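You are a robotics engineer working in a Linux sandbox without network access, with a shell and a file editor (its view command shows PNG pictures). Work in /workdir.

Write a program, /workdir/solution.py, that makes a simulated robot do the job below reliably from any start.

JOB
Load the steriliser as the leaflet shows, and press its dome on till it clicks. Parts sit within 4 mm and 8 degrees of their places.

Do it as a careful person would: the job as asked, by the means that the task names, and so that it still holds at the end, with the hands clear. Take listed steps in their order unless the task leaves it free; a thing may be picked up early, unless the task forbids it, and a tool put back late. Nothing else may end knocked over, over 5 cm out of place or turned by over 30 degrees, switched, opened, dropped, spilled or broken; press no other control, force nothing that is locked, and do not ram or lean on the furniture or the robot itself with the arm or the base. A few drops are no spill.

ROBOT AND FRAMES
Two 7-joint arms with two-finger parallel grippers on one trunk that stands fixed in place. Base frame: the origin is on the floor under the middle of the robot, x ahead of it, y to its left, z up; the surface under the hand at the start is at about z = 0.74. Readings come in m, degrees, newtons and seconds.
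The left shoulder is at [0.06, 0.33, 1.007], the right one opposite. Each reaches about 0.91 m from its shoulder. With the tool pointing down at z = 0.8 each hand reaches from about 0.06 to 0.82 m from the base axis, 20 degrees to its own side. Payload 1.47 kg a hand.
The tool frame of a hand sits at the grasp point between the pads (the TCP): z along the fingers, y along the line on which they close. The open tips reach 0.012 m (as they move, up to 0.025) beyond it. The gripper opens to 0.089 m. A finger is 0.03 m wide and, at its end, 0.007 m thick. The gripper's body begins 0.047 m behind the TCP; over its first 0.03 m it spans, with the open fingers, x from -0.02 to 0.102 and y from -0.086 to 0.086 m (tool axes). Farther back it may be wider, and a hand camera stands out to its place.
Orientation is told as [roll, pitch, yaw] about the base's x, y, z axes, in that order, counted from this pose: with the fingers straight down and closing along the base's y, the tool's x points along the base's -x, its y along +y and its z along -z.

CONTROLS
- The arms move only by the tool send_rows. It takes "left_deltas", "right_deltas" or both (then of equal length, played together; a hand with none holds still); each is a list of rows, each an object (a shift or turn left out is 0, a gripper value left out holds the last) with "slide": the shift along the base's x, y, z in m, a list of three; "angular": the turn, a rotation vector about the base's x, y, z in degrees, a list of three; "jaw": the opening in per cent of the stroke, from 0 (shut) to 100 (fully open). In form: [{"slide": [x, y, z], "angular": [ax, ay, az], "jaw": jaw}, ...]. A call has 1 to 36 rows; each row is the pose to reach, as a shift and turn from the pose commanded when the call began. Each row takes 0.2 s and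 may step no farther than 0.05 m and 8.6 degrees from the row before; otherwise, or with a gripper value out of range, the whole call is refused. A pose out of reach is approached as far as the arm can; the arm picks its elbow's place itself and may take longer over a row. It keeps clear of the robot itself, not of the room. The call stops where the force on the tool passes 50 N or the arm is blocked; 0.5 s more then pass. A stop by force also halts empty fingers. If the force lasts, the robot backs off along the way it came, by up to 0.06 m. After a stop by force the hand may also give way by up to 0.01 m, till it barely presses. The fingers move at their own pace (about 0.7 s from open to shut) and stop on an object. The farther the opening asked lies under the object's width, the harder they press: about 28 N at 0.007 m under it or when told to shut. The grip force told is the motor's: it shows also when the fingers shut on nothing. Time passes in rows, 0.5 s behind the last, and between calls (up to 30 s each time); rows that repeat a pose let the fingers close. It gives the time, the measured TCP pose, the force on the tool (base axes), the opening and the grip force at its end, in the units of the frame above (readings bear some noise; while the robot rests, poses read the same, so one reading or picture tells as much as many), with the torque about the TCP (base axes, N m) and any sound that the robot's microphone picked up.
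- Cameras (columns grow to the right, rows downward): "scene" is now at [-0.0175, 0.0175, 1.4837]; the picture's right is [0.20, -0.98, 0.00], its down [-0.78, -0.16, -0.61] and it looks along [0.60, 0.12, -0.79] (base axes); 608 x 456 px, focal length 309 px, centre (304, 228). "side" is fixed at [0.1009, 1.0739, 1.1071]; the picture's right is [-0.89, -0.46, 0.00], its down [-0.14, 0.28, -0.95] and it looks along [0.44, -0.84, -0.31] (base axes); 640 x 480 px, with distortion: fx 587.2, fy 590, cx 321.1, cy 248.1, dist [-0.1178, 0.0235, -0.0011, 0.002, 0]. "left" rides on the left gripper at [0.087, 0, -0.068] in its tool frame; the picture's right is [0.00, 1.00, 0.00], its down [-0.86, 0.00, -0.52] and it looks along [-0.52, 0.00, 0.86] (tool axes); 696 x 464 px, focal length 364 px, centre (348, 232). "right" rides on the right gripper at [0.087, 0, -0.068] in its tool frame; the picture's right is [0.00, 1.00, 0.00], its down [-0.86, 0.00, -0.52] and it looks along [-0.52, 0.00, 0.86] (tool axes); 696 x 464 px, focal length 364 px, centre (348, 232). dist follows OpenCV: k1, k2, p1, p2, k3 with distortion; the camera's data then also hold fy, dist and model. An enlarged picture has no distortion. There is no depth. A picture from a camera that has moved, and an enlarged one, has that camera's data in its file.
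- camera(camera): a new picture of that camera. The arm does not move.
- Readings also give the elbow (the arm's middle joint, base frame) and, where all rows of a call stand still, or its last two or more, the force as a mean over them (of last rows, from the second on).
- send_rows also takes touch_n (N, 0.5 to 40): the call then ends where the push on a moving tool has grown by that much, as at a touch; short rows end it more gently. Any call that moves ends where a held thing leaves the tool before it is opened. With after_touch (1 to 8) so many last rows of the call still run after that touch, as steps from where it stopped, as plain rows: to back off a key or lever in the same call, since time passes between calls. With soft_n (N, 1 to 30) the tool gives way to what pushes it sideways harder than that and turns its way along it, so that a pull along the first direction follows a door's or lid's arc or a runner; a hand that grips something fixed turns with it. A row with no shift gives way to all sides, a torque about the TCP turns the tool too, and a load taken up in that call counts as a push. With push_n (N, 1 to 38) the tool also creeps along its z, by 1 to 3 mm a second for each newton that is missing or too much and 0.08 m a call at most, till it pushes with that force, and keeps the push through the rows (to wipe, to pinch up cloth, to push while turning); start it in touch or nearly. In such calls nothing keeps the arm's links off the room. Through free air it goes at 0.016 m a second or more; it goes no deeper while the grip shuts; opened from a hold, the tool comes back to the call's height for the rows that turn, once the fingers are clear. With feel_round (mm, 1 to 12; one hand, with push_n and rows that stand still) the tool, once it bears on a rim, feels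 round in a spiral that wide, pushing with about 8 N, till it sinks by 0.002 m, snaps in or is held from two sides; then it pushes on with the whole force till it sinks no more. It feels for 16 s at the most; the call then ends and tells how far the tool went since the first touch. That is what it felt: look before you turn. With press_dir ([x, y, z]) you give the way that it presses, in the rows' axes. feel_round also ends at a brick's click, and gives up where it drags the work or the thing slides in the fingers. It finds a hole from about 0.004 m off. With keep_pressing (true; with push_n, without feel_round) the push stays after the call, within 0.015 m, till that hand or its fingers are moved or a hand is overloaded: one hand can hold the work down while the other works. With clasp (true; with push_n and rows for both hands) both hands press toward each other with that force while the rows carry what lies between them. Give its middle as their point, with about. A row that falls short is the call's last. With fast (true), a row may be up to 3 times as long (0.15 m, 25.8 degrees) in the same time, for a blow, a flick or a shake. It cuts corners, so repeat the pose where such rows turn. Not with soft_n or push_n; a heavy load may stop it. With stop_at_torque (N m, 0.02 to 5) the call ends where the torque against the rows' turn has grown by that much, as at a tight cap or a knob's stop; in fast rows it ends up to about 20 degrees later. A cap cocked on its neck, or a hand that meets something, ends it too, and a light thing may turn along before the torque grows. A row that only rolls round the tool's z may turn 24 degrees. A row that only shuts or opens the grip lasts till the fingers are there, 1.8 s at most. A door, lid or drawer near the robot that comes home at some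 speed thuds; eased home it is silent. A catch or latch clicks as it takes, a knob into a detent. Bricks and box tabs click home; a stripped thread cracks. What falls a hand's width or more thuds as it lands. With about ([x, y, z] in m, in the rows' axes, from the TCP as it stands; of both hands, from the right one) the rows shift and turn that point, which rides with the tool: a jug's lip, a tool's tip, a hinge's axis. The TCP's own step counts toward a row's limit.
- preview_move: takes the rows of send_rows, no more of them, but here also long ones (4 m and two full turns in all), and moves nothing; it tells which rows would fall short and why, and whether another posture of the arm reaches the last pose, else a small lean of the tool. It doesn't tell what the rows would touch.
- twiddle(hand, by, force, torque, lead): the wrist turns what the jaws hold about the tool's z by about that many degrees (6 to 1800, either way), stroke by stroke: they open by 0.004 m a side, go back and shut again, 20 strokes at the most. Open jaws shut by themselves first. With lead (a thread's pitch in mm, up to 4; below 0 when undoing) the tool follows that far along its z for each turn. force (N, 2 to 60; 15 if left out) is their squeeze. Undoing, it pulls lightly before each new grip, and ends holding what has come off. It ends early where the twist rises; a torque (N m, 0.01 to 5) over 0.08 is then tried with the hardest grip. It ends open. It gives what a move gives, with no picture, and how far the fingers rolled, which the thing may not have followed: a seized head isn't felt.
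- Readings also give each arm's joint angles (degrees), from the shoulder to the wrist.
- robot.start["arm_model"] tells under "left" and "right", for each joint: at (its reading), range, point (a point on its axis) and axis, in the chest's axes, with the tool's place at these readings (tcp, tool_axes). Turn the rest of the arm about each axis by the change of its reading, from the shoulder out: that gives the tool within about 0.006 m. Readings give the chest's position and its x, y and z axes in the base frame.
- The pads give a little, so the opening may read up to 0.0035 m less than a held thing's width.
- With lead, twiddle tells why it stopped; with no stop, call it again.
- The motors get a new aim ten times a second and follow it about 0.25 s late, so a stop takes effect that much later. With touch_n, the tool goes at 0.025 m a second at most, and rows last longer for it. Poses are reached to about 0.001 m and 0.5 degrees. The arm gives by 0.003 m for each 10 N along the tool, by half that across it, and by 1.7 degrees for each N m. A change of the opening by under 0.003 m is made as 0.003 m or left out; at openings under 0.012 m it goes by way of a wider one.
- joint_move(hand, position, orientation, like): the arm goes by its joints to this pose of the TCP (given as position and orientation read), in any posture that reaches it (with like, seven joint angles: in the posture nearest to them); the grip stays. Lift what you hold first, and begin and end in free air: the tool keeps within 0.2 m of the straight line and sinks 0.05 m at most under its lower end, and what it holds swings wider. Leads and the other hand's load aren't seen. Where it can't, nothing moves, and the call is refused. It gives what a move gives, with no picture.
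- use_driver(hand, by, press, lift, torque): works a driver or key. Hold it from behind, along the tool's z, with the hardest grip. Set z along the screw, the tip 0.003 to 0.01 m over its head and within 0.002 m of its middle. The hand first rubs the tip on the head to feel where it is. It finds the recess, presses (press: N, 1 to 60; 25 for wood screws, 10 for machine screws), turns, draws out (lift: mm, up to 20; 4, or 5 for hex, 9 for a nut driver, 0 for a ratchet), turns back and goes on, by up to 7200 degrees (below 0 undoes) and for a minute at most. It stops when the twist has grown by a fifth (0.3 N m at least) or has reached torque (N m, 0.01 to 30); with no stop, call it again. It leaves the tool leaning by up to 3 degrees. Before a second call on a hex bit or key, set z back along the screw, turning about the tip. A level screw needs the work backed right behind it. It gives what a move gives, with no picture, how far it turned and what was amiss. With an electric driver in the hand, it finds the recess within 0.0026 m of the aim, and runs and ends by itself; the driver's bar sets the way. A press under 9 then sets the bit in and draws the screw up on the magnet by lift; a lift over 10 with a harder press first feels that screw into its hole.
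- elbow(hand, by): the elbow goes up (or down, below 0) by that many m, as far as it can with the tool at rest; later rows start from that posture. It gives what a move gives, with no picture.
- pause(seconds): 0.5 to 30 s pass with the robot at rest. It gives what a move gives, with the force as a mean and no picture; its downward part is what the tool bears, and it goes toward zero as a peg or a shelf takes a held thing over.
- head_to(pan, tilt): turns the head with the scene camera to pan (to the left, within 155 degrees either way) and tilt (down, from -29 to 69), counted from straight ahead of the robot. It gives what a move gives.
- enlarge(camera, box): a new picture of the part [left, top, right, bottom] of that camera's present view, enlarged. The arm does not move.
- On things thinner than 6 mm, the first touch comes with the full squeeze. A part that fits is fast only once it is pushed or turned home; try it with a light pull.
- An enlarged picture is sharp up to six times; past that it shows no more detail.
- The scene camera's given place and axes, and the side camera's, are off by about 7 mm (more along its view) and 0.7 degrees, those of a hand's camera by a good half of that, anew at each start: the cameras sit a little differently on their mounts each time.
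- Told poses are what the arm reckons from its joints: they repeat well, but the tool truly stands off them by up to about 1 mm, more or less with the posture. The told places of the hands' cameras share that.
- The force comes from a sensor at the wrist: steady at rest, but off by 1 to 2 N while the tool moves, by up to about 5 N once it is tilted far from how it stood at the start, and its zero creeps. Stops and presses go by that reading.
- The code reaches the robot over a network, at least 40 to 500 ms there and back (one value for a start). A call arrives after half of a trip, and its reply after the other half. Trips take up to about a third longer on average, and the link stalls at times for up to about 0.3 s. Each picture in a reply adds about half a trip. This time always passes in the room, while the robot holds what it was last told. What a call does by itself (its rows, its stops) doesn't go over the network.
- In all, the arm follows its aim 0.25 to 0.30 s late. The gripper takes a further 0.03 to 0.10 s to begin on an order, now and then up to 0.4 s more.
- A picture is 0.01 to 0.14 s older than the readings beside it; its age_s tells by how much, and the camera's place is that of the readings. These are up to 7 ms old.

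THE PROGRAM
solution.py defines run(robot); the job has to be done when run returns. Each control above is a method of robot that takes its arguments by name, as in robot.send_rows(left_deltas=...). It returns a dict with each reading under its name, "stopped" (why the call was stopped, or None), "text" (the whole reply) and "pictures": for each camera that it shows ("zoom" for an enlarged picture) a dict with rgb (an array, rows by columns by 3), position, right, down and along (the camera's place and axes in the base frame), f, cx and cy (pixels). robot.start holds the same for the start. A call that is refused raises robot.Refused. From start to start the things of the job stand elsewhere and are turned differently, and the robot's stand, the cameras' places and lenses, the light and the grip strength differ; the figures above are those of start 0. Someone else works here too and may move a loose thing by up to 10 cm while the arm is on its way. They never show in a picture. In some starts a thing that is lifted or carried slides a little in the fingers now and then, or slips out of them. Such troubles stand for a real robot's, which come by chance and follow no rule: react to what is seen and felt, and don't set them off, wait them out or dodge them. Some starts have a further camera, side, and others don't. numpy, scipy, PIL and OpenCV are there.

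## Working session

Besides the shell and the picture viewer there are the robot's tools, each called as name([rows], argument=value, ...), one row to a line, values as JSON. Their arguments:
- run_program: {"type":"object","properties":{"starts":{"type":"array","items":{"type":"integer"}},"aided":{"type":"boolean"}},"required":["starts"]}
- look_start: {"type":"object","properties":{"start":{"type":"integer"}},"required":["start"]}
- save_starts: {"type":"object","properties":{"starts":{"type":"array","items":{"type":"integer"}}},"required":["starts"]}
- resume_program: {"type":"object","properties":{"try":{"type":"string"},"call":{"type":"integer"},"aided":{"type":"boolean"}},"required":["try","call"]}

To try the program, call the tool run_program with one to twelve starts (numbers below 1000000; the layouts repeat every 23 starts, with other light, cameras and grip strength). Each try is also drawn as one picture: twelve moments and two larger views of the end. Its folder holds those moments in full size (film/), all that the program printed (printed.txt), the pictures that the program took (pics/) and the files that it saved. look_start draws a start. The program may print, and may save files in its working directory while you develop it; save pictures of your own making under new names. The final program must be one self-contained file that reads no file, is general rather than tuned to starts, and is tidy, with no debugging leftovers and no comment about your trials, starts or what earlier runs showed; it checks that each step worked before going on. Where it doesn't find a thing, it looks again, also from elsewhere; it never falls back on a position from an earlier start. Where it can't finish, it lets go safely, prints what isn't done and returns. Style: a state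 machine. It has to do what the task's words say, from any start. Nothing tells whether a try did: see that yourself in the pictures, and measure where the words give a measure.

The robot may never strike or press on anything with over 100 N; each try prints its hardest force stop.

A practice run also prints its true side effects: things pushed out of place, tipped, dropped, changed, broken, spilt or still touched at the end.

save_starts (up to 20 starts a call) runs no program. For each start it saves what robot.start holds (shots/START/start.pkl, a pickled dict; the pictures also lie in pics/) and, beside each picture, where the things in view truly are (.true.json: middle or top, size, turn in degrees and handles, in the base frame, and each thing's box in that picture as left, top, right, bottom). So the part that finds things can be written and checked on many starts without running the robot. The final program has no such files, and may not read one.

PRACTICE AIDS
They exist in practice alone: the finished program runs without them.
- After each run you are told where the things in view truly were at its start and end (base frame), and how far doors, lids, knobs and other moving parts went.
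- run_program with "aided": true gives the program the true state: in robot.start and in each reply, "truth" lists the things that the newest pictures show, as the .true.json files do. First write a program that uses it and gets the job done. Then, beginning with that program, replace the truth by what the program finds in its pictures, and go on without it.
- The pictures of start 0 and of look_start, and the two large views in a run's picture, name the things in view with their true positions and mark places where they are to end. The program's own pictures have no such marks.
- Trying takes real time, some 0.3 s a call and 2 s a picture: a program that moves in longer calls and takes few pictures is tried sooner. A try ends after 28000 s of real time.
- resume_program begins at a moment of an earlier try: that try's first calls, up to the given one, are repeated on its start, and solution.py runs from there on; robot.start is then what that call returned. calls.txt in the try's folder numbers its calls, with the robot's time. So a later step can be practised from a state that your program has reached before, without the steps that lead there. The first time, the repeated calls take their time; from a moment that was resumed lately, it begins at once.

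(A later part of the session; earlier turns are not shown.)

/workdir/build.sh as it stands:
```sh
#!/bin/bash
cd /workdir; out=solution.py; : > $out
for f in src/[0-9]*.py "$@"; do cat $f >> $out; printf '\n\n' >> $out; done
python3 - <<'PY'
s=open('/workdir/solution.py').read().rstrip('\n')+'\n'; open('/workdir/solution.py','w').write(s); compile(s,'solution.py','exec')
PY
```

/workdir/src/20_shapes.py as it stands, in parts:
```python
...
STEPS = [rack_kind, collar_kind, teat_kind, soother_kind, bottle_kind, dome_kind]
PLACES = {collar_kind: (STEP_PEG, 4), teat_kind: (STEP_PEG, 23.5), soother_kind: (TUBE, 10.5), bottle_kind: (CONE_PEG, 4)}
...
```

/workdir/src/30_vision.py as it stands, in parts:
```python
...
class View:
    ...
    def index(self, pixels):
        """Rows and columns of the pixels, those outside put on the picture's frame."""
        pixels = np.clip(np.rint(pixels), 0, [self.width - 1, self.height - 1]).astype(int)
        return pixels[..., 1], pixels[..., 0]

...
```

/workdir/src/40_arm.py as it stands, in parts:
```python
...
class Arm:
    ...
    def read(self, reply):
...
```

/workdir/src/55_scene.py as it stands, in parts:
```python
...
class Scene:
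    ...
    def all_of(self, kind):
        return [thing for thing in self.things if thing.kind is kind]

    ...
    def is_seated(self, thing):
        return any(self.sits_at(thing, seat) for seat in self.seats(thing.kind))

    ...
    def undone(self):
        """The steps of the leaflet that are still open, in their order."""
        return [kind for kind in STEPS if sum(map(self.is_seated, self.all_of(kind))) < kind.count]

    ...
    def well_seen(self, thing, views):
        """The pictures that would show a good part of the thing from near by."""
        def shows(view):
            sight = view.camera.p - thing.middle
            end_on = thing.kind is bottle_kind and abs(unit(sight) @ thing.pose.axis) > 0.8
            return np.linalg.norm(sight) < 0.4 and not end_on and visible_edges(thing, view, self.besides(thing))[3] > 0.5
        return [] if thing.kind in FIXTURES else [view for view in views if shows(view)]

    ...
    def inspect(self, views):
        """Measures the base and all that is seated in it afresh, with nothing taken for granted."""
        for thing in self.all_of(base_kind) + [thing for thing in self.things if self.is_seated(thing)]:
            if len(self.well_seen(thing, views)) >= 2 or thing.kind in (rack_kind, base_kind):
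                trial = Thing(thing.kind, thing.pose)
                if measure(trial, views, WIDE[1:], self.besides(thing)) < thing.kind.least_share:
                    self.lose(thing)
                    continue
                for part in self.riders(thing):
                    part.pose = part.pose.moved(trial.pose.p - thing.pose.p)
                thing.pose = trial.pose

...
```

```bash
        inside = np.array([cv2.pointPolygonTest(self.table, (float(x), float(y)), True) for x, y, _ in spots])
        taken = (terrain.maps[1] > TABLE + MM).reshape(Terrain.SIZE)
        room = cv2.distanceTransform((~taken).astype(np.uint8), cv2.DIST_L2, 5).ravel()[terrain.cells(spots)] * MM
        room = room - part.kind.shape.radius
        merits = np.minimum(room, 0.08) - 0.2 * np.linalg.norm(spots[:, :2] - [0.52, 0.1], axis=1)
        merits[(room < 0.012) | (inside < 0.02)] = -np.inf
        chosen = []
        while np.isfinite(merits.max()) and len(chosen) < 8:
            chosen.append(spots[np.argmax(merits)])
            merits[np.linalg.norm(spots - chosen[-1], axis=1) < 0.07] = -np.inf
        return chosen
EOF
cat > src/60_job.py <<'EOF'
# ---------------------------------------------------------------- the job

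class State(Enum):
    SURVEY = auto()
    SEARCH = auto()
    CALIBRATE = auto()
    PLAN = auto()
    APPROACH = auto()
    GRASP = auto()
    CARRY = auto()
    SET_DOWN = auto()
    CHECK = auto()
    INSPECT = auto()
    PRESS = auto()
    RECOVER = auto()
    SET_ASIDE = auto()
    FINISH = auto()


# Where each hand's camera looks first: x, y and the side (degrees) it looks from.
FIRST_LOOKS = {"right": [(0.58, -0.15, 100), (0.7, -0.17, 10), (0.56, -0.15, -80)],
               "left": [(0.58, 0.38, -100), (0.6, 0.38, -10), (0.6, 0.42, 80)]}
FURTHER_LOOKS = [(0.5, 0.5), (0.5, -0.15), (0.5, 0.2), (0.78, 0), (0.76, 0.45), (0.6, -0.45)]
HOVER = 0.075
MOST_STEPS, MOST_MISHAPS, MOST_PRESSES = 400, 25, 3


class Job:
    def __init__(self, robot):
        self.arms = self.left, self.right = Arm(robot, "left"), Arm(robot, "right")
        self.arm, self.scene = self.right, Scene()
        self.move, self.first_views, self.shunned = None, [], []
        self.searches = self.presses = 0
        self.inspected, self.clicked = True, False

    def run(self):
        state, mishaps = State.SURVEY, 0
        for _ in range(MOST_STEPS):
            if state is State.FINISH or mishaps > MOST_MISHAPS:
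                break
            try:
                state = getattr(self, state.name.lower())()
            except Interrupted as reason:
                print(f"{state.name.lower()} interrupted: {reason}")
                state, mishaps = State.RECOVER, mishaps + 1
        self.finish()

    # Helpers.

    def park(self, arm, terrain):
        if np.linalg.norm(arm.tool.p - arm.parking.p) > 0.02:
            self.arm = arm
            arm.travel(arm.parking, terrain)

    def take_turn(self, arm, terrain):
        """Only one arm is over the table at a time."""
        self.park(self.right if arm is self.left else self.left, terrain)
        self.arm = arm

    def look_round(self, target, sides, distance, terrain, arm=None):
        """Pictures of the target from these sides (degrees from straight beyond it), by the nearer arm if none is given."""
        arm = arm or min(self.arms, key=lambda arm: np.linalg.norm(target - arm.shoulder))
        self.take_turn(arm, terrain)
        views = []
        for side in sorted(sides, reverse=bool(arm.joints[6] < 0)):
            if pose := viewpoint(arm, terrain, target, bearing(target - arm.shoulder) + side * DEGREE, distance):
                arm.travel(pose, terrain)
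                arm.set_jaw(STROKE)
                views.append(arm.look())
        return views

    def planner(self, part):
        return Planner(part, self.scene.things + self.scene.lost, self.shunned)

    def measure_held(self, view):
        """Finds how the part lies in the fingers: it can slide and swing only between the pads."""
        move = self.move
        if not move.arm.holds(move.grip):
            raise Interrupted("the part has left the fingers")
        squash = np.eye(3)
        if move.grip.soft:
            across, flattening = move.held.R[1], 1 - move.arm.width / move.grip.width
            bulge = np.cross(across, UP)
            squash = np.eye(3) - flattening * (np.outer(across, across) - 0.3 * np.outer(bulge, bulge))
        fits, expected = [], view.tool * move.held
        for angle, slide in product((0, -14, 14, -28, 28), (0, -9, 9)):
            start = expected.turned(angle * DEGREE * view.tool.R[:, 1], expected.apply(move.grip.middle)).moved(slide * MM * UP)
            part = Thing(move.part.kind, start, squash)
            fits.append((adjust({part: Guess(start, (3, 0.5, 3), (0.5, 4, 0.5), view.tool.R)}, [view], WIDE)[part], part.pose))
            if fits[0][0] > 1.2 * part.kind.least_share:
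                break
        share, pose = max(fits, key=lambda fit: fit[0])
        if share >= move.part.kind.least_share:
            move.held = view.tool.inverse() * pose
        elif not move.rest:
            raise Interrupted("the part cannot be made out in the fingers")

    def placing_pose(self, planner, goal):
        move = self.move
        merits, tools = planner.places(move.arm, move.grip, move.held.inverse()[None], goal)
        return merits[0], tools[0]

    # The states.

    def survey(self):
        """Looks over the table from high up and finds the things."""
        scene, unknown = self.scene, Terrain([], floor=1.01)
        views = [arm.look() for arm in self.arms]
        for self.arm in (self.right, self.left):
            arm = self.arm
            for x, y, side in sorted(FIRST_LOOKS[arm.side], key=lambda look: look[2] * np.sign(arm.joints[6])):
                arm.travel(viewpoint(arm, unknown, np.array([x, y, TABLE]), side * DEGREE, 0.46), unknown)
                views.append(arm.look())
            if arm is self.right:
                self.park(arm, unknown)
        search = Search(scene.habits, views)
        rough = search.find([rack_kind, base_kind], [TABLE]) + search.find([dome_kind] + 3 * [collar_kind, teat_kind], [TABLE])
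        scene.calibrate(rough, views, (12,) + WIDE, by_holes=False)
        scene.find_missing(views)
        self.first_views = views
        return State.SEARCH

    def search(self):
        """Looks for what is missing: where it was last, then over the rest of the table."""
        scene = self.scene
        targets = [thing.middle for thing in scene.lost[:1]] * 2 + [np.array([x, y, TABLE]) for x, y in FURTHER_LOOKS]
        if not scene.missing():
            self.searches = 0
        elif self.searches < len(targets):
            sides, distance = ((-60, 50, 130), 0.42) if self.searches else ((-110, 0, 110), 0.33)
            self.searches += 1
            views = self.look_round(targets[self.searches - 1], sides, distance, scene.terrain(TABLE + 0.16))
            scene.review(views)
            scene.find_missing(views)
            return State.SEARCH
        if not scene.things:
            return State.FINISH
        return State.CALIBRATE if scene.table is None else State.PLAN

    def calibrate(self):
        """Takes close pictures with each hand, which settle how its camera is mounted."""
        scene, views = self.scene, self.first_views
        terrain = scene.terrain()
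        for arm, kinds in ((self.left, [rack_kind]), (self.right, [collar_kind, teat_kind])):
            if middles := [thing.middle for thing in scene.things if thing.kind in kinds]:
                target = min(middles, key=lambda middle: np.linalg.norm(middle - arm.shoulder))
                views = views + self.look_round(target, (-90, 90), 0.22, terrain, arm)
        scene.calibrate(scene.things, views, NEAR, by_holes=True)
        for thing in scene.things:
            if thing.kind not in FIXTURES:
                measure(thing, views, NEAR, scene.besides(thing))
        scene.note_table()
        return State.PLAN

    def plan(self):
        """Chooses the next move: the best of a part to its seat, or else one to a better place on the table."""
        scene = self.scene
        kind = next(iter(scene.undone()), None)
        if not self.inspected and kind is not self.move.part.kind:
            return State.INSPECT
        if kind is None:
            return State.FINISH if self.clicked or self.presses >= MOST_PRESSES else State.PRESS
        planners = [self.planner(part) for part in scene.all_of(kind) if not scene.is_seated(part)]
        move = None
        for seat in scene.empty_seats(kind):
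            move = best_of(planner.best_move(self.arms, seat) for planner in planners)
            for planner in planners:
                if not move or move.merit < Planner.GOOD:
                    to_beat = -np.inf if not move else move.merit + 3 * (not move.rest)
                    move = planner.relay(self.arms, scene.free_spots(planner.part, planner.without), seat, to_beat) or move
            if move:
                self.move = move
                return State.APPROACH
        return State.FINISH

    def approach(self):
        """Goes over the part and looks whether it and its neighbours are where they were."""
        move, scene = self.move, self.scene
        arm, part = move.arm, move.part
        terrain = scene.terrain()
        self.take_turn(arm, terrain)
        arm.travel(move.pick, terrain, over=HOVER)
        arm.set_jaw(max(move.opening, 0.06))
        before, view = Thing(part.kind, part.pose), arm.look()
        if not scene.confirm(part, [view]):
            scene.lose(part)
        if not scene.review([view], but=part) or part in scene.lost:
            return State.SEARCH
        if np.linalg.norm(part.middle - before.middle) > 3 * MM:
            return State.PLAN
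        move.pick = move.pick.turned(swing(before.pose.axis, part.pose.axis), before.middle).moved(part.middle - before.middle)
        return State.GRASP

    def grasp(self):
        move = self.move
        arm, grip = move.arm, move.grip
        self.shunned.append(move.pick)
        arm.set_jaw(move.opening)
        arm.settle(move.pick.moved(HOVER * UP))
        if arm.glide(move.pick, step=0.005, touch=5):
            raise Interrupted("the fingers met something on the way down")
        arm.settle(move.pick)
        arm.set_jaw(grip.squeezed)
        if not arm.holds(grip):
            raise Interrupted("the fingers did not close on the part")
        self.shunned.pop()
        move.held = arm.tool.inverse() * move.part.pose
        move.held = move.held.moved([0, -move.held.apply(grip.middle)[1], 0])
        arm.glide(arm.tool.moved(0.05 * UP), step=0.015)
        return State.CARRY

    def carry(self):
        """Brings the part over its goal, and measures it there against what it is to go on."""
        move, scene = self.move, self.scene
        arm, part = move.arm, move.part
        planner = self.planner(part)
        self.measure_held(arm.look())
        merit, place = self.placing_pose(planner, move.goal)
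        if not np.isfinite(merit):
            move.mishaps += 1
            return State.SET_ASIDE if move.mishaps < 6 else State.FINISH
        goal = place * move.held
        rise = 0.02 - planner.without.gap(goal.apply(part.kind.shape.skin))
        arm.travel(place, planner.without, max(rise, 0.04), move.held.apply(part.kind.shape.surface(0.01)))
        view = arm.look()
        self.measure_held(view)
        part.pose = view.tool * move.held
        if not move.rest and part.kind in PLACES:
            rack = scene.all_of(rack_kind)[0]
            before = rack.pose
            if scene.confirm(rack, [view], NEAR):
                goal = rack.pose * before.inverse() * goal
        move.goal = goal
        return State.SET_DOWN

    def set_down(self):
        move = self.move
        arm, part = move.arm, move.part
        place = move.goal * move.held.inverse()
        arm.settle(place.moved((arm.tool.p[2] - place.p[2]) * UP))
        early = 20 * MM if move.rest else 4 * MM
        if arm.glide(place.moved(early * UP), step=0.004, touch=8 if move.grip.soft else 5):
            raise Interrupted("the part met something on the way down")
        arm.glide(place.moved(-(2 if move.rest else 1) * MM * UP), step=0.001, touch=3)
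        part.pose, move.held, self.inspected = move.rest or arm.tool * move.held, None, False
        arm.set_jaw(move.grip.width + Planner.RELEASE)
        arm.glide(arm.tool.moved(HOVER * UP), step=0.015)
        return State.CHECK

    def check(self):
        """Looks whether the part stayed where it was let go."""
        arm, part = self.move.arm, self.move.part
        arm.set_jaw(STROKE)
        if part.kind in PLACES and not self.scene.confirm(part, [arm.look()]):
            self.scene.lose(part)
        return State.SEARCH

    def inspect(self):
        """Looks at the steriliser from three sides when a step is done."""
        scene = self.scene
        for base in scene.all_of(base_kind):
            closed = dome_kind not in scene.undone()
            target = base.pose.apply((0.12 if closed else 0.04) * UP)
            scene.inspect(self.look_round(target, (-110, 0, 110), 0.27, scene.terrain()))
        self.inspected = True
        return State.SEARCH

    def press(self):
        """Presses on the dome's knob with shut fingers, harder step by step, till it clicks."""
        scene = self.scene
        self.presses += 1
        terrain, top = scene.terrain(), scene.all_of(dome_kind)[0].pose.apply(DOME.height * UP)
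        azimuth, lean = grid(np.arange(0, 360, 15) * DEGREE, np.arange(0, 41, 5) * DEGREE, [0]).T[:2]
        R = attitude(azimuth, 0.0, lean)
        edge = np.column_stack([-PAD_HALF * np.minimum(lean / (5 * DEGREE), 1), 0 * lean, fingertip(0.0) + 0 * lean])
        tools = Pose(top - dot(R, edge[:, None]), R)
        strains = np.array([arm.postures(tools, 0.05)[1] + lean / (10 * DEGREE) for arm in self.arms])
        side, best = np.unravel_index(np.argmin(strains), strains.shape)
        arm, touch = self.arms[side], tools[best]
        self.take_turn(arm, terrain)
        arm.set_jaw(0.0)
        arm.travel(touch, terrain, over=0.025)
        arm.settle(touch.moved(0.025 * UP))
        clicks, unloaded = arm.clicks, arm.force[2]
        if not arm.glide(touch.moved(-0.012 * UP), step=0.002, touch=3):
            scene.lose(scene.all_of(dome_kind)[0])
            raise Interrupted("the dome's knob is not there")
        for _ in range(30):
            if arm.clicks > clicks or arm.force[2] - unloaded > 45:
                break
            arm.glide(arm.tool.moved(-2 * MM * UP), step=0.001)
        self.clicked, self.inspected = arm.clicks > clicks, False
        arm.glide(touch.moved(0.05 * UP))
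        return State.PLAN

    def recover(self):
        """After a mishap: tries again with a part that is still held, else lets go, backs off and looks anew."""
        arm, move, scene = self.arm, self.move, self.scene
        if move and move.held:
            arm.wait()
            if arm.holds(move.grip):
                move.mishaps += 1
                arm.glide(arm.tool.moved(0.04 * UP))
                return State.CARRY if move.mishaps < 3 else State.SET_ASIDE if move.mishaps < 6 else State.FINISH
            move.part.pose, move.held = Pose.flat(*(arm.tool * move.held).p[:2], TABLE), None
        if move and arm is move.arm and arm.width < move.opening:
            arm.set_jaw(move.opening)
        arm.glide(arm.tool.moved(0.06 * UP))
        if move and move.part in scene.things and not scene.is_seated(move.part):
            scene.lose(move.part)
        self.searches = 0
        return State.SEARCH if self.first_views else State.SURVEY

    def set_aside(self):
        """Finds a place on the table for a part that cannot go to its goal as it is held."""
        move = self.move
        planner = self.planner(move.part)
        rests = list(planner.rests(self.scene.free_spots(move.part, planner.without)))
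        if not rests:
            return State.FINISH
        merits = [self.placing_pose(planner, goal)[0] - 0.1 * rest.tilt for goal, rest in rests]
        move.goal, move.rest = rests[np.argmax(merits)]
        return State.CARRY

    def finish(self):
        """Lets go of what is still held, takes the hands clear and tells what is not done."""
        move = self.move
        try:
            if move and move.held:
                move.arm.glide(move.arm.tool.moved((TABLE - move.arm.tool.p[2]) * UP), step=0.005, touch=4)
                move.part.pose = move.arm.tool * move.held
                move.arm.set_jaw(move.opening)
                move.arm.glide(move.arm.tool.moved(HOVER * UP))
            for arm in sorted(self.arms, key=lambda arm: arm is not self.arm):
                self.park(arm, self.scene.terrain())
        except Interrupted as reason:
            print(f"the hands could not be taken clear: {reason}")
        undone = [f"{kind.name} not in place" for kind in self.scene.undone()] + ["dome not clicked home"] * (not self.clicked)
        print("Not done: " + ", ".join(undone) if undone else "Done: the steriliser is loaded and its dome has clicked.")


def run(robot):
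    Job(robot).run()
EOF
python3 - <<'EOF'
def sub(path, old, new, count=1):
    s=open(path).read(); assert old in s, (path, old); open(path,'w').write(s.replace(old,new,count))
sub('src/40_arm.py','''    def set_jaw(self, width):
        self.send([{"jaw": float(np.clip(100 * width / STROKE, 0, 100))}])
''','''    def set_jaw(self, width):
        if abs(width - self.width) > MM or self.grip_force > 1:
            self.send([{"jaw": float(np.clip(100 * width / STROKE, 0, 100))}])

    def wait(self):
        self.command(self.robot.pause, seconds=0.5)
''')
EOF
cat > tmp/dev.py <<'EOF'
# ---- development logging
import time as _time, traceback as _tb
_K={'bottle collar':collar_kind,'latex teat':teat_kind,'steriliser base':base_kind,'peg rack':rack_kind,'steriliser dome':dome_kind,'soother':soother_kind,'upturned bottle':bottle_kind,'draining board':board_kind,'leaflet':leaflet_kind}
_D=dict(truth=[],t=0,n=0,job=None,state='',told=set(),t0=_time.time(),quiet=0)
class _Stop(BaseException): pass
def _f(v,k=1000): return '['+' '.join(f'{x*k:.1f}' for x in v)+']'
def _err(t):
    c=[x for x in _D['truth'] if _K.get(x['name']) is t.kind]
    if not c: return f'{t.kind.name} {t.middle.round(3)} T{t.pose.tilt:.0f}'
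    x=min(c,key=lambda x:np.linalg.norm(x['centre']-t.middle)); e=t.middle-x['centre']
    if t.kind in(board_kind,leaflet_kind): e[2]=0
    return f"{t.kind.name} e{_f(e)} T{t.pose.tilt:.0f}/{x['tilt']}"+(f" y{np.degrees(wrap(bearing(t.pose.R[:,0])-np.radians(x['yaw']))):.1f}" if t.kind is rack_kind else '')
def _changes(new):
    job=_D['job']
    if job.scene.table is None: return
    for x in new:
        k=_K.get(x['name']); key=(x['name'],tuple(np.round(x['centre'],2)))
        if k is None or k in FIXTURES or key in _D['told']: continue
        if job.move and job.move.held and k is job.move.part.kind and np.linalg.norm((job.move.arm.tool*job.move.held).apply(k.shape.middle)-x['centre'])<0.02: continue
        if min([np.linalg.norm(t.middle-x['centre']) for t in job.scene.all_of(k)]+[1])>0.006:
            _D['told'].add(key); print(f"    TRUTH#{_D['n']} {k.name} is at {x['centre']} T{x['tilt']}")
class _Spy:
    def __init__(s,r): s.r=r; s.start=r.start; s.Refused=r.Refused
    def __getattr__(s,n):
        def call(**kw):
            if _D['n']>1500 or _time.time()-_D['t0']>2400: raise _Stop()
            r=getattr(s.r,n)(**kw); _D['n']+=1; _D['t']=r.get('time_s',_D['t'])
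            if r.get('pictures') and r.get('truth'):
                new=r['truth']; _changes(new)
                _D['truth']=new if _D['job'].scene.table is not None and _D['state'] not in('search','inspect') else new+[x for x in _D['truth'] if not any(x['name']==y['name'] and np.linalg.norm(np.subtract(x['centre'],y['centre']))<.02 for y in new)]
            if n!='camera':
                h=kw.get('hand') or ('left' if 'left_deltas' in kw else 'right' if 'right_deltas' in kw else _D['job'].arm.side); rows=kw.get(h+'_deltas',[{}])
                odd=[l for l in r['text'].split('\n') if l and not l.startswith(('time_s','left_','right_','chest','head pan','stops so','stopped','left joints allow','right joints allow'))]
                if r['stopped'] or odd or ('jaw' in rows[0] and r[h+'_gripper_force']>1) or _D['state']=='press':
                    print(f"      #{_D['n']} {n[:5]} {h[0]} n{len(rows)} p{r[h+'_position']} w{r[h+'_grip_width']} g{r[h+'_gripper_force']} F{r[h+'_wrist_force']}",'TOUCH' if 'as much as was asked' in (r['stopped'] or '') else r['stopped'] or '',*odd)
            return r
        return call
_adjust=adjust
def adjust(guesses,views,reaches=NEAR,others=(),mounts=(),by_holes=True):
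    before={t:Thing(t.kind,t.pose) for t in guesses}
    sh=_adjust(guesses,views,reaches,others,mounts,by_holes)
    if mounts: print('    mounts',[_f(np.r_[m.error[:3],m.error[3:]*0.0573]) for m in mounts])
    elif _D['state'] not in('survey','calibrate'):
        for t in sh:
            if not _D['quiet'] or sh[t]<t.kind.least_share*1.25: print(f"    fit#{_D['n']} {_err(t)} moved{_f(t.middle-before[t].middle)} {angle_between(t.pose.axis,before[t].pose.axis):.1f}deg s{sh[t]:.2f}")
    return sh
def _hush(name):
    f=getattr(Scene,name)
    def g(self,*a,**k):
        _D['quiet']=1; r=f(self,*a,**k); _D['quiet']=0; return r
    setattr(Scene,name,g)
_hush('review'); _hush('inspect'); _hush('find_missing')
_lose=Scene.lose
def _l(self,t): print('    LOST',_err(t),t.middle.round(3)); _lose(self,t)
Scene.lose=_l
def _wrap(name):
    f=getattr(Job,name)
    def g(self):
        _D['state']=name; t0=_time.process_time(); had=list(self.scene.things); old=self.move
        if name not in('search','plan','grasp','carry','set_down','check') or (name=='search' and self.scene.missing()): print(f"{name.upper()} #{_D['n']} t{_D['t']:.0f}")
        r=f(self); sc=self.scene
        if name=='calibrate': print('   ','; '.join(_err(t) for t in sc.things))
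        if name in('survey','search') and (sc.missing() or name=='search' and had!=sc.things): print('    FOUND',[_err(t)+str(t.middle.round(3)) for t in sc.things if t not in had and name=='search'],'MISSING',[k.name for k in sc.missing()])
        if name=='inspect':
            print('    '+'; '.join(f"{t.kind.name} off{min(np.linalg.norm(t.middle-s.apply(t.kind.shape.middle)) for s in sc.seats(t.kind))*1000:.1f} T{t.pose.tilt:.0f}" for t in sc.things if sc.seats(t.kind) and np.linalg.norm((t.middle-sc.seats(t.kind)[0].p)[:2])<(.16 if t.kind in PLACES else .05) and t.middle[2]>.765 and (t.kind in PLACES)<=(np.linalg.norm((t.middle-sc.all_of(rack_kind)[0].middle)[:2])<.1)))
        if name=='plan' and self.move is not old:
            m=self.move; a=np.degrees(attitude_angles(m.pick.R))
            print(f"MOVE #{_D['n']} t{_D['t']:.0f} {m.arm.side} {m.part.kind.name} at {m.part.middle.round(3)} T{m.part.pose.tilt:.0f} -> {m.goal.p.round(3)} T{m.goal.tilt:.0f}{' RELAY' if m.rest else ''} merit {m.merit:.1f} r{m.grip.radius} open {m.opening*1000:.0f} att {a.round()} cpu{_time.process_time()-t0:.1f}")
        return r
    setattr(Job,name,g)
for _s in State: _wrap(_s.name.lower())
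def run(robot):
    job=_D['job']=Job(_Spy(robot))
    try: job.run()
    except _Stop: print('WATCHDOG')
    except Exception: print(_tb.format_exc())
    print('END',_D['n'],_D['t'],'cpu',round(_time.process_time()),'real',round(_time.time()-_D['t0']))
    print('\n'*3000)
EOF
./build.sh tmp/dev.py && python3 -c "import solution" && python3 -m pyflakes solution.py 2>/dev/null | head; cat tools/test_survey.py
```

```text
import sys,pickle,glob,time
for f in sorted(glob.glob('src/[123]*.py')): exec(open(f).read())
DOWN=np.diag([-1.,1,-1])
def tool_of(l,h): return Pose(np.array(l[h+'_position']),Rotation.from_euler('xyz',l[h+'_orientation'],degrees=True).as_matrix()@DOWN)
def draw(view,things):
    im=np.clip(view.image*85,0,255).astype(np.uint8)[...,::-1].copy(); im[~view.open]//=2
    for t in things:
        if isinstance(t.kind.shape,Block): pts=np.concatenate([p.apply(b.surface(0.02)) for b,p in t.bodies()])
        else:
            pts=t.pose.apply(t.kind.shape.edges(t.pose.local(view.camera.p))[0])
            if t.kind is rack_kind: pts=t.pose.apply(np.r_[RACK_HOLES,STATION_SPOTS[[5,7]]+34*MM*UP])
            if t.kind is bottle_kind: pts=np.r_[pts,t.pose.apply(16.5*MM*heading(np.arange(0,6.3,.3)))]
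        pts=pts[view.camera.local(pts)[:,2]>0.02]
        for u,v in view.project(pts):
            if 0<=u<view.width-1 and 0<=v<view.height-1: im[int(round(v)),int(round(u))]=(0,255,255) if t.kind is not rack_kind else (0,0,255)
    return im
def report(things,truth):
    out=[]
    for t in things:
        c=[x for x in truth if t.kind.name in x['name'].split()[-1]]
        if not c: out.append(f'{t.kind.name} {t.middle.round(3)} y{np.degrees(bearing(t.pose.R[:,0])):.0f}'); continue
        x=min(c,key=lambda x:np.linalg.norm(x['centre']-t.middle)); e=(t.middle-x['centre'])*1000
        if t.kind in(board_kind,leaflet_kind): e[2]=0
        s=f"{t.kind.name} [{e[0]:.1f} {e[1]:.1f} {e[2]:.1f}]"
        if x['tilt'] or angle_between(t.pose.axis,UP)>1: s+=f" T{angle_between(t.pose.axis,UP):.0f}/{x['tilt']}"
        if t.kind in(rack_kind,): s+=f" y{np.degrees(wrap(bearing(t.pose.R[:,0])-np.radians(x['yaw']))):.1f}"
        if t.kind in(board_kind,leaflet_kind): s+=f" y{np.degrees(wrap(bearing(t.pose.R[:,0])-np.radians(x['yaw']+90))):.1f}"
        if hasattr(t,'share'): s+=f" s{t.share:.2f}"
        out.append(s)
    return '; '.join(out)
if __name__=='__main__':
  t0=time.time(); habits=make_habits(); print('habits',time.time()-t0)
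  for s in sys.argv[1:]:
    t0=time.time(); D=pickle.load(open(f'runs/007_start{s}/views.pkl','rb')); mounts={h:Mount() for h in('left','right')}
    views=[View(v['pic'],mounts[v['hand']],tool_of(v['last'],v['hand']),v['last'][v['hand']+'_grip_width']) for v in D['views'] if v['tag']!='close']
    S=Search(habits,views)
    first=S.find([rack_kind,base_kind],supports=[TABLE])+S.find([dome_kind]+3*[collar_kind,teat_kind],supports=[TABLE]); t1=time.time()
    g=lambda:{t:Guess(stood_up(t,TABLE),(15,15,.5),(.1,.1,15)) for t in first if t.pose.axis[2]>0.8}
    adjust(g(),views,(12,)+WIDE,list(mounts.values()),by_holes=False)
    S=Search(habits,views)
    first=S.find([rack_kind,base_kind],supports=[TABLE])+S.find([dome_kind]+3*[collar_kind,teat_kind,bottle_kind]+2*[soother_kind])
    rack=[t for t in first if t.kind is rack_kind][0]; orient_rack(rack,views)
    for t in first: t.share=measure(t,views,NEAR)
    t2=time.time()
    S=Search(habits,views,first); rest=S.find([board_kind,leaflet_kind],supports=[TABLE]); t3=time.time()
    print(s,[np.r_[m.error[:3]*1000,np.degrees(m.error[3:])].round(1) for m in mounts.values()],np.round(np.diff([t0,t1,t2,t3,time.time()]),1)); print('  ',len(first+rest),report(first+rest,D['truth']))
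    ims=[draw(v,first+rest) for v in views]
    cv2.imwrite(f'tmp/s{s}.png',np.vstack([np.hstack([ims[0],ims[5]]),np.hstack(ims[6:8])]))
```

```bash
cd /workdir && cat > tools/sub.py <<'EOF'
def sub(path, old, new, count=1):
    s=open(path).read(); assert old in s, (path, old); open(path,'w').write(s.replace(old,new,count))
EOF
python3 - <<'EOF'
import sys; sys.path.insert(0,'tools'); from sub import sub
J='src/60_job.py'; S='src/55_scene.py'
sub(J,'self.inspected, self.clicked = True, False','self.step, self.clicked = None, False')
sub(J,'if not self.inspected and kind is not self.move.part.kind:','if self.step and kind is not self.step:')
sub(J,'part.pose, move.held, self.inspected = move.rest or arm.tool * move.held, None, False','part.pose, move.held, self.step = move.rest or arm.tool * move.held, None, part.kind')
sub(J,'        self.inspected = True\n','        self.step = None\n')
sub(J,'self.clicked, self.inspected = arm.clicks > clicks, False','self.clicked, self.step = arm.clicks > clicks, dome_kind')
sub(S,'''        """Measures the base and all that is seated in it afresh, with nothing taken for granted."""
        for thing in self.all_of(base_kind) + [thing for thing in self.things if self.is_seated(thing)]:
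            if len(self.well_seen(thing, views)) >= 2 or thing.kind in (rack_kind, base_kind):
''','''        """Measures afresh the dome if it is on, else the base and all that is seated in it."""
        seated = sorted(filter(self.is_seated, self.things), key=lambda thing: STEPS.index(thing.kind))
        for thing in seated[-1:] if dome_kind not in self.undone() else self.all_of(base_kind) + seated:
            if thing.kind not in PLACES or len(self.well_seen(thing, views)) >= 2:
''')
EOF
./build.sh tmp/dev.py
```

```text
(no output)
```

run_program(starts=[0,2,6], aided=true)

```text
start 0: the program ran to its end; ended at 702 s after 502 calls; force stops 0; side effects: none; picture: runs/015_start0/film.png
truly, at the start (base frame, m): steriliser base middle [0.634, 0.176, 0.761], turned 57.0 degrees; peg rack middle [0.652, 0.513, 0.779], turned -158.0 degrees; upturned bottle middle [0.414, 0.637, 0.765], turned -180.0 degrees; bottle collar middle [0.35, 0.238, 0.75], turned 72.0 degrees; latex teat middle [0.459, -0.075, 0.759], turned -162.0 degrees; upturned bottle middle [0.425, 0.428, 0.806], turned -65.0 degrees; bottle collar middle [0.4, 0.033, 0.75], turned 27.0 degrees; latex teat middle [0.366, -0.238, 0.759], turned -18.0 degrees; upturned bottle middle [0.37, 0.337, 0.796], turned -156.0 degrees; bottle collar middle [0.443, -0.245, 0.75], turned -83.0 degrees; latex teat middle [0.479, -0.381, 0.759], turned -117.0 degrees; soother middle [0.425, 0.264, 0.776], turned -90.0 degrees; soother middle [0.492, 0.065, 0.754], turned -97.0 degrees; steriliser dome middle [0.646, -0.201, 0.819], turned 85.0 degrees; draining board middle [0.425, 0.35, 0.76], turned -90.0 degrees
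truly, at the end (base frame, m): steriliser base middle [0.634, 0.176, 0.761], turned 57.0 degrees; peg rack middle [0.633, 0.176, 0.797], turned 162.0 degrees; upturned bottle middle [0.414, 0.637, 0.765], turned -180.0 degrees; bottle collar middle [0.655, 0.242, 0.772], turned 170.0 degrees; latex teat middle [0.459, -0.075, 0.759], turned -162.0 degrees; upturned bottle middle [0.425, 0.428, 0.806], turned -65.0 degrees; bottle collar middle [0.665, 0.113, 0.772], turned 1.0 degrees; latex teat middle [0.366, -0.238, 0.759], turned -18.0 degrees; upturned bottle middle [0.37, 0.337, 0.796], turned -156.0 degrees; bottle collar middle [0.536, -0.142, 0.761], turned 55.0 degrees; latex teat middle [0.479, -0.381, 0.759], turned -117.0 degrees; soother middle [0.425, 0.264, 0.776], turned -90.0 degrees; soother middle [0.492, 0.065, 0.754], turned -97.0 degrees; steriliser dome middle [0.647, -0.203, 0.819], turned 84.0 degrees; draining board middle [0.425, 0.35, 0.76], turned -90.0 degrees

start 2: the program ran to its end; ended at 912 s after 479 calls; force stops 0; side effects: none; picture: runs/015_start2/film.png
truly, at the start (base frame, m): steriliser base middle [0.737, 0.081, 0.761], turned -112.0 degrees; peg rack middle [0.768, 0.408, 0.779], turned -145.0 degrees; upturned bottle middle [0.493, 0.546, 0.796], turned 89.0 degrees; bottle collar middle [0.531, -0.007, 0.75], turned -154.0 degrees; latex teat middle [0.507, -0.392, 0.759], turned 122.0 degrees; upturned bottle middle [0.552, 0.439, 0.806], turned 79.0 degrees; bottle collar middle [0.535, -0.123, 0.75], turned -125.0 degrees; latex teat middle [0.462, -0.174, 0.759], turned 82.0 degrees; upturned bottle middle [0.474, 0.339, 0.796], turned 4.0 degrees; bottle collar middle [0.496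, -0.283, 0.75], turned 81.0 degrees; latex teat middle [0.466, -0.093, 0.759], turned 143.0 degrees; soother middle [0.572, 0.333, 0.759], turned -79.0 degrees; soother middle [0.486, -0.018, 0.754], turned 176.0 degrees; steriliser dome middle [0.724, -0.259, 0.819], turned -160.0 degrees; draining board middle [0.525, 0.3, 0.76], turned -90.0 degrees
truly, at the end (base frame, m): steriliser base middle [0.737, 0.081, 0.761], turned -112.0 degrees; peg rack middle [0.736, 0.08, 0.797], turned -172.0 degrees; upturned bottle middle [0.747, 0.011, 0.818], turned 64.0 degrees; bottle collar middle [0.694, 0.024, 0.772], turned -113.0 degrees; latex teat middle [0.695, 0.025, 0.801], turned 119.0 degrees; upturned bottle middle [0.806, 0.09, 0.818], turned 75.0 degrees; bottle collar middle [0.726, 0.15, 0.772], turned -105.0 degrees; latex teat middle [0.792, 0.039, 0.801], turned 48.0 degrees; upturned bottle middle [0.668, 0.07, 0.818], turned -28.0 degrees; bottle collar middle [0.793, 0.039, 0.772], turned 74.0 degrees; latex teat middle [0.726, 0.149, 0.801], turned 147.0 degrees; soother middle [0.778, 0.137, 0.788], turned 93.0 degrees; soother middle [0.679, 0.122, 0.788], turned 119.0 degrees; steriliser dome middle [0.737, 0.081, 0.849], turned -160.0 degrees; draining board middle [0.525, 0.3, 0.76], turned -90.0 degrees

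start 6: the program ran to its end; ended at 1677 s after 1060 calls; force stops 0; side effects: none; picture: runs/015_start6/film.png
truly, at the start (base frame, m): steriliser base middle [0.65, 0.15, 0.761], turned -90.0 degrees; peg rack middle [0.669, 0.384, 0.779], turned -179.0 degrees; upturned bottle middle [0.607, 0.539, 0.796], turned 136.0 degrees; bottle collar middle [0.5, -0.118, 0.75], turned 66.0 degrees; latex teat middle [0.421, -0.012, 0.759], turned 42.0 degrees; upturned bottle middle [0.604, 0.49, 0.765], turned 96.0 degrees; bottle collar middle [0.474, 0.074, 0.75], turned 59.0 degrees; latex teat middle [0.543, -0.201, 0.759], turned 63.0 degrees; upturned bottle middle [0.409, 0.291, 0.796], turned -5.0 degrees; bottle collar middle [0.5, -0.044, 0.75], turned 111.0 degrees; latex teat middle [0.436, -0.231, 0.759], turned 12.0 degrees; soother middle [0.4, 0.191, 0.763], turned -97.0 degrees; soother middle [0.492, 0.234, 0.772], turned 63.0 degrees; steriliser dome middle [0.733, -0.177, 0.819], turned -85.0 degrees; draining board middle [0.475, 0.35, 0.76], turned -90.0 degrees
truly, at the end (base frame, m): steriliser base middle [0.65, 0.15, 0.761], turned -90.0 degrees; peg rack middle [0.65, 0.151, 0.797], turned 152.0 degrees; upturned bottle middle [0.605, 0.551, 0.796], turned 144.0 degrees; bottle collar middle [0.559, -0.042, 0.75], turned -18.0 degrees; latex teat middle [0.468, 0.009, 0.751], turned 74.0 degrees; upturned bottle middle [0.602, 0.501, 0.764], turned -80.0 degrees; bottle collar middle [0.683, 0.213, 0.772], turned 3.0 degrees; latex teat middle [0.447, 0.052, 0.779], turned -73.0 degrees; upturned bottle middle [0.409, 0.291, 0.796], turned -5.0 degrees; bottle collar middle [0.447, 0.052, 0.75], turned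 7.0 degrees; latex teat middle [0.656, 0.067, 0.773], turned -122.0 degrees; soother middle [0.4, 0.191, 0.763], turned -97.0 degrees; soother middle [0.492, 0.234, 0.772], turned 63.0 degrees; steriliser dome middle [0.733, -0.177, 0.819], turned -85.0 degrees; draining board middle [0.475, 0.35, 0.76], turned -90.0 degrees
```

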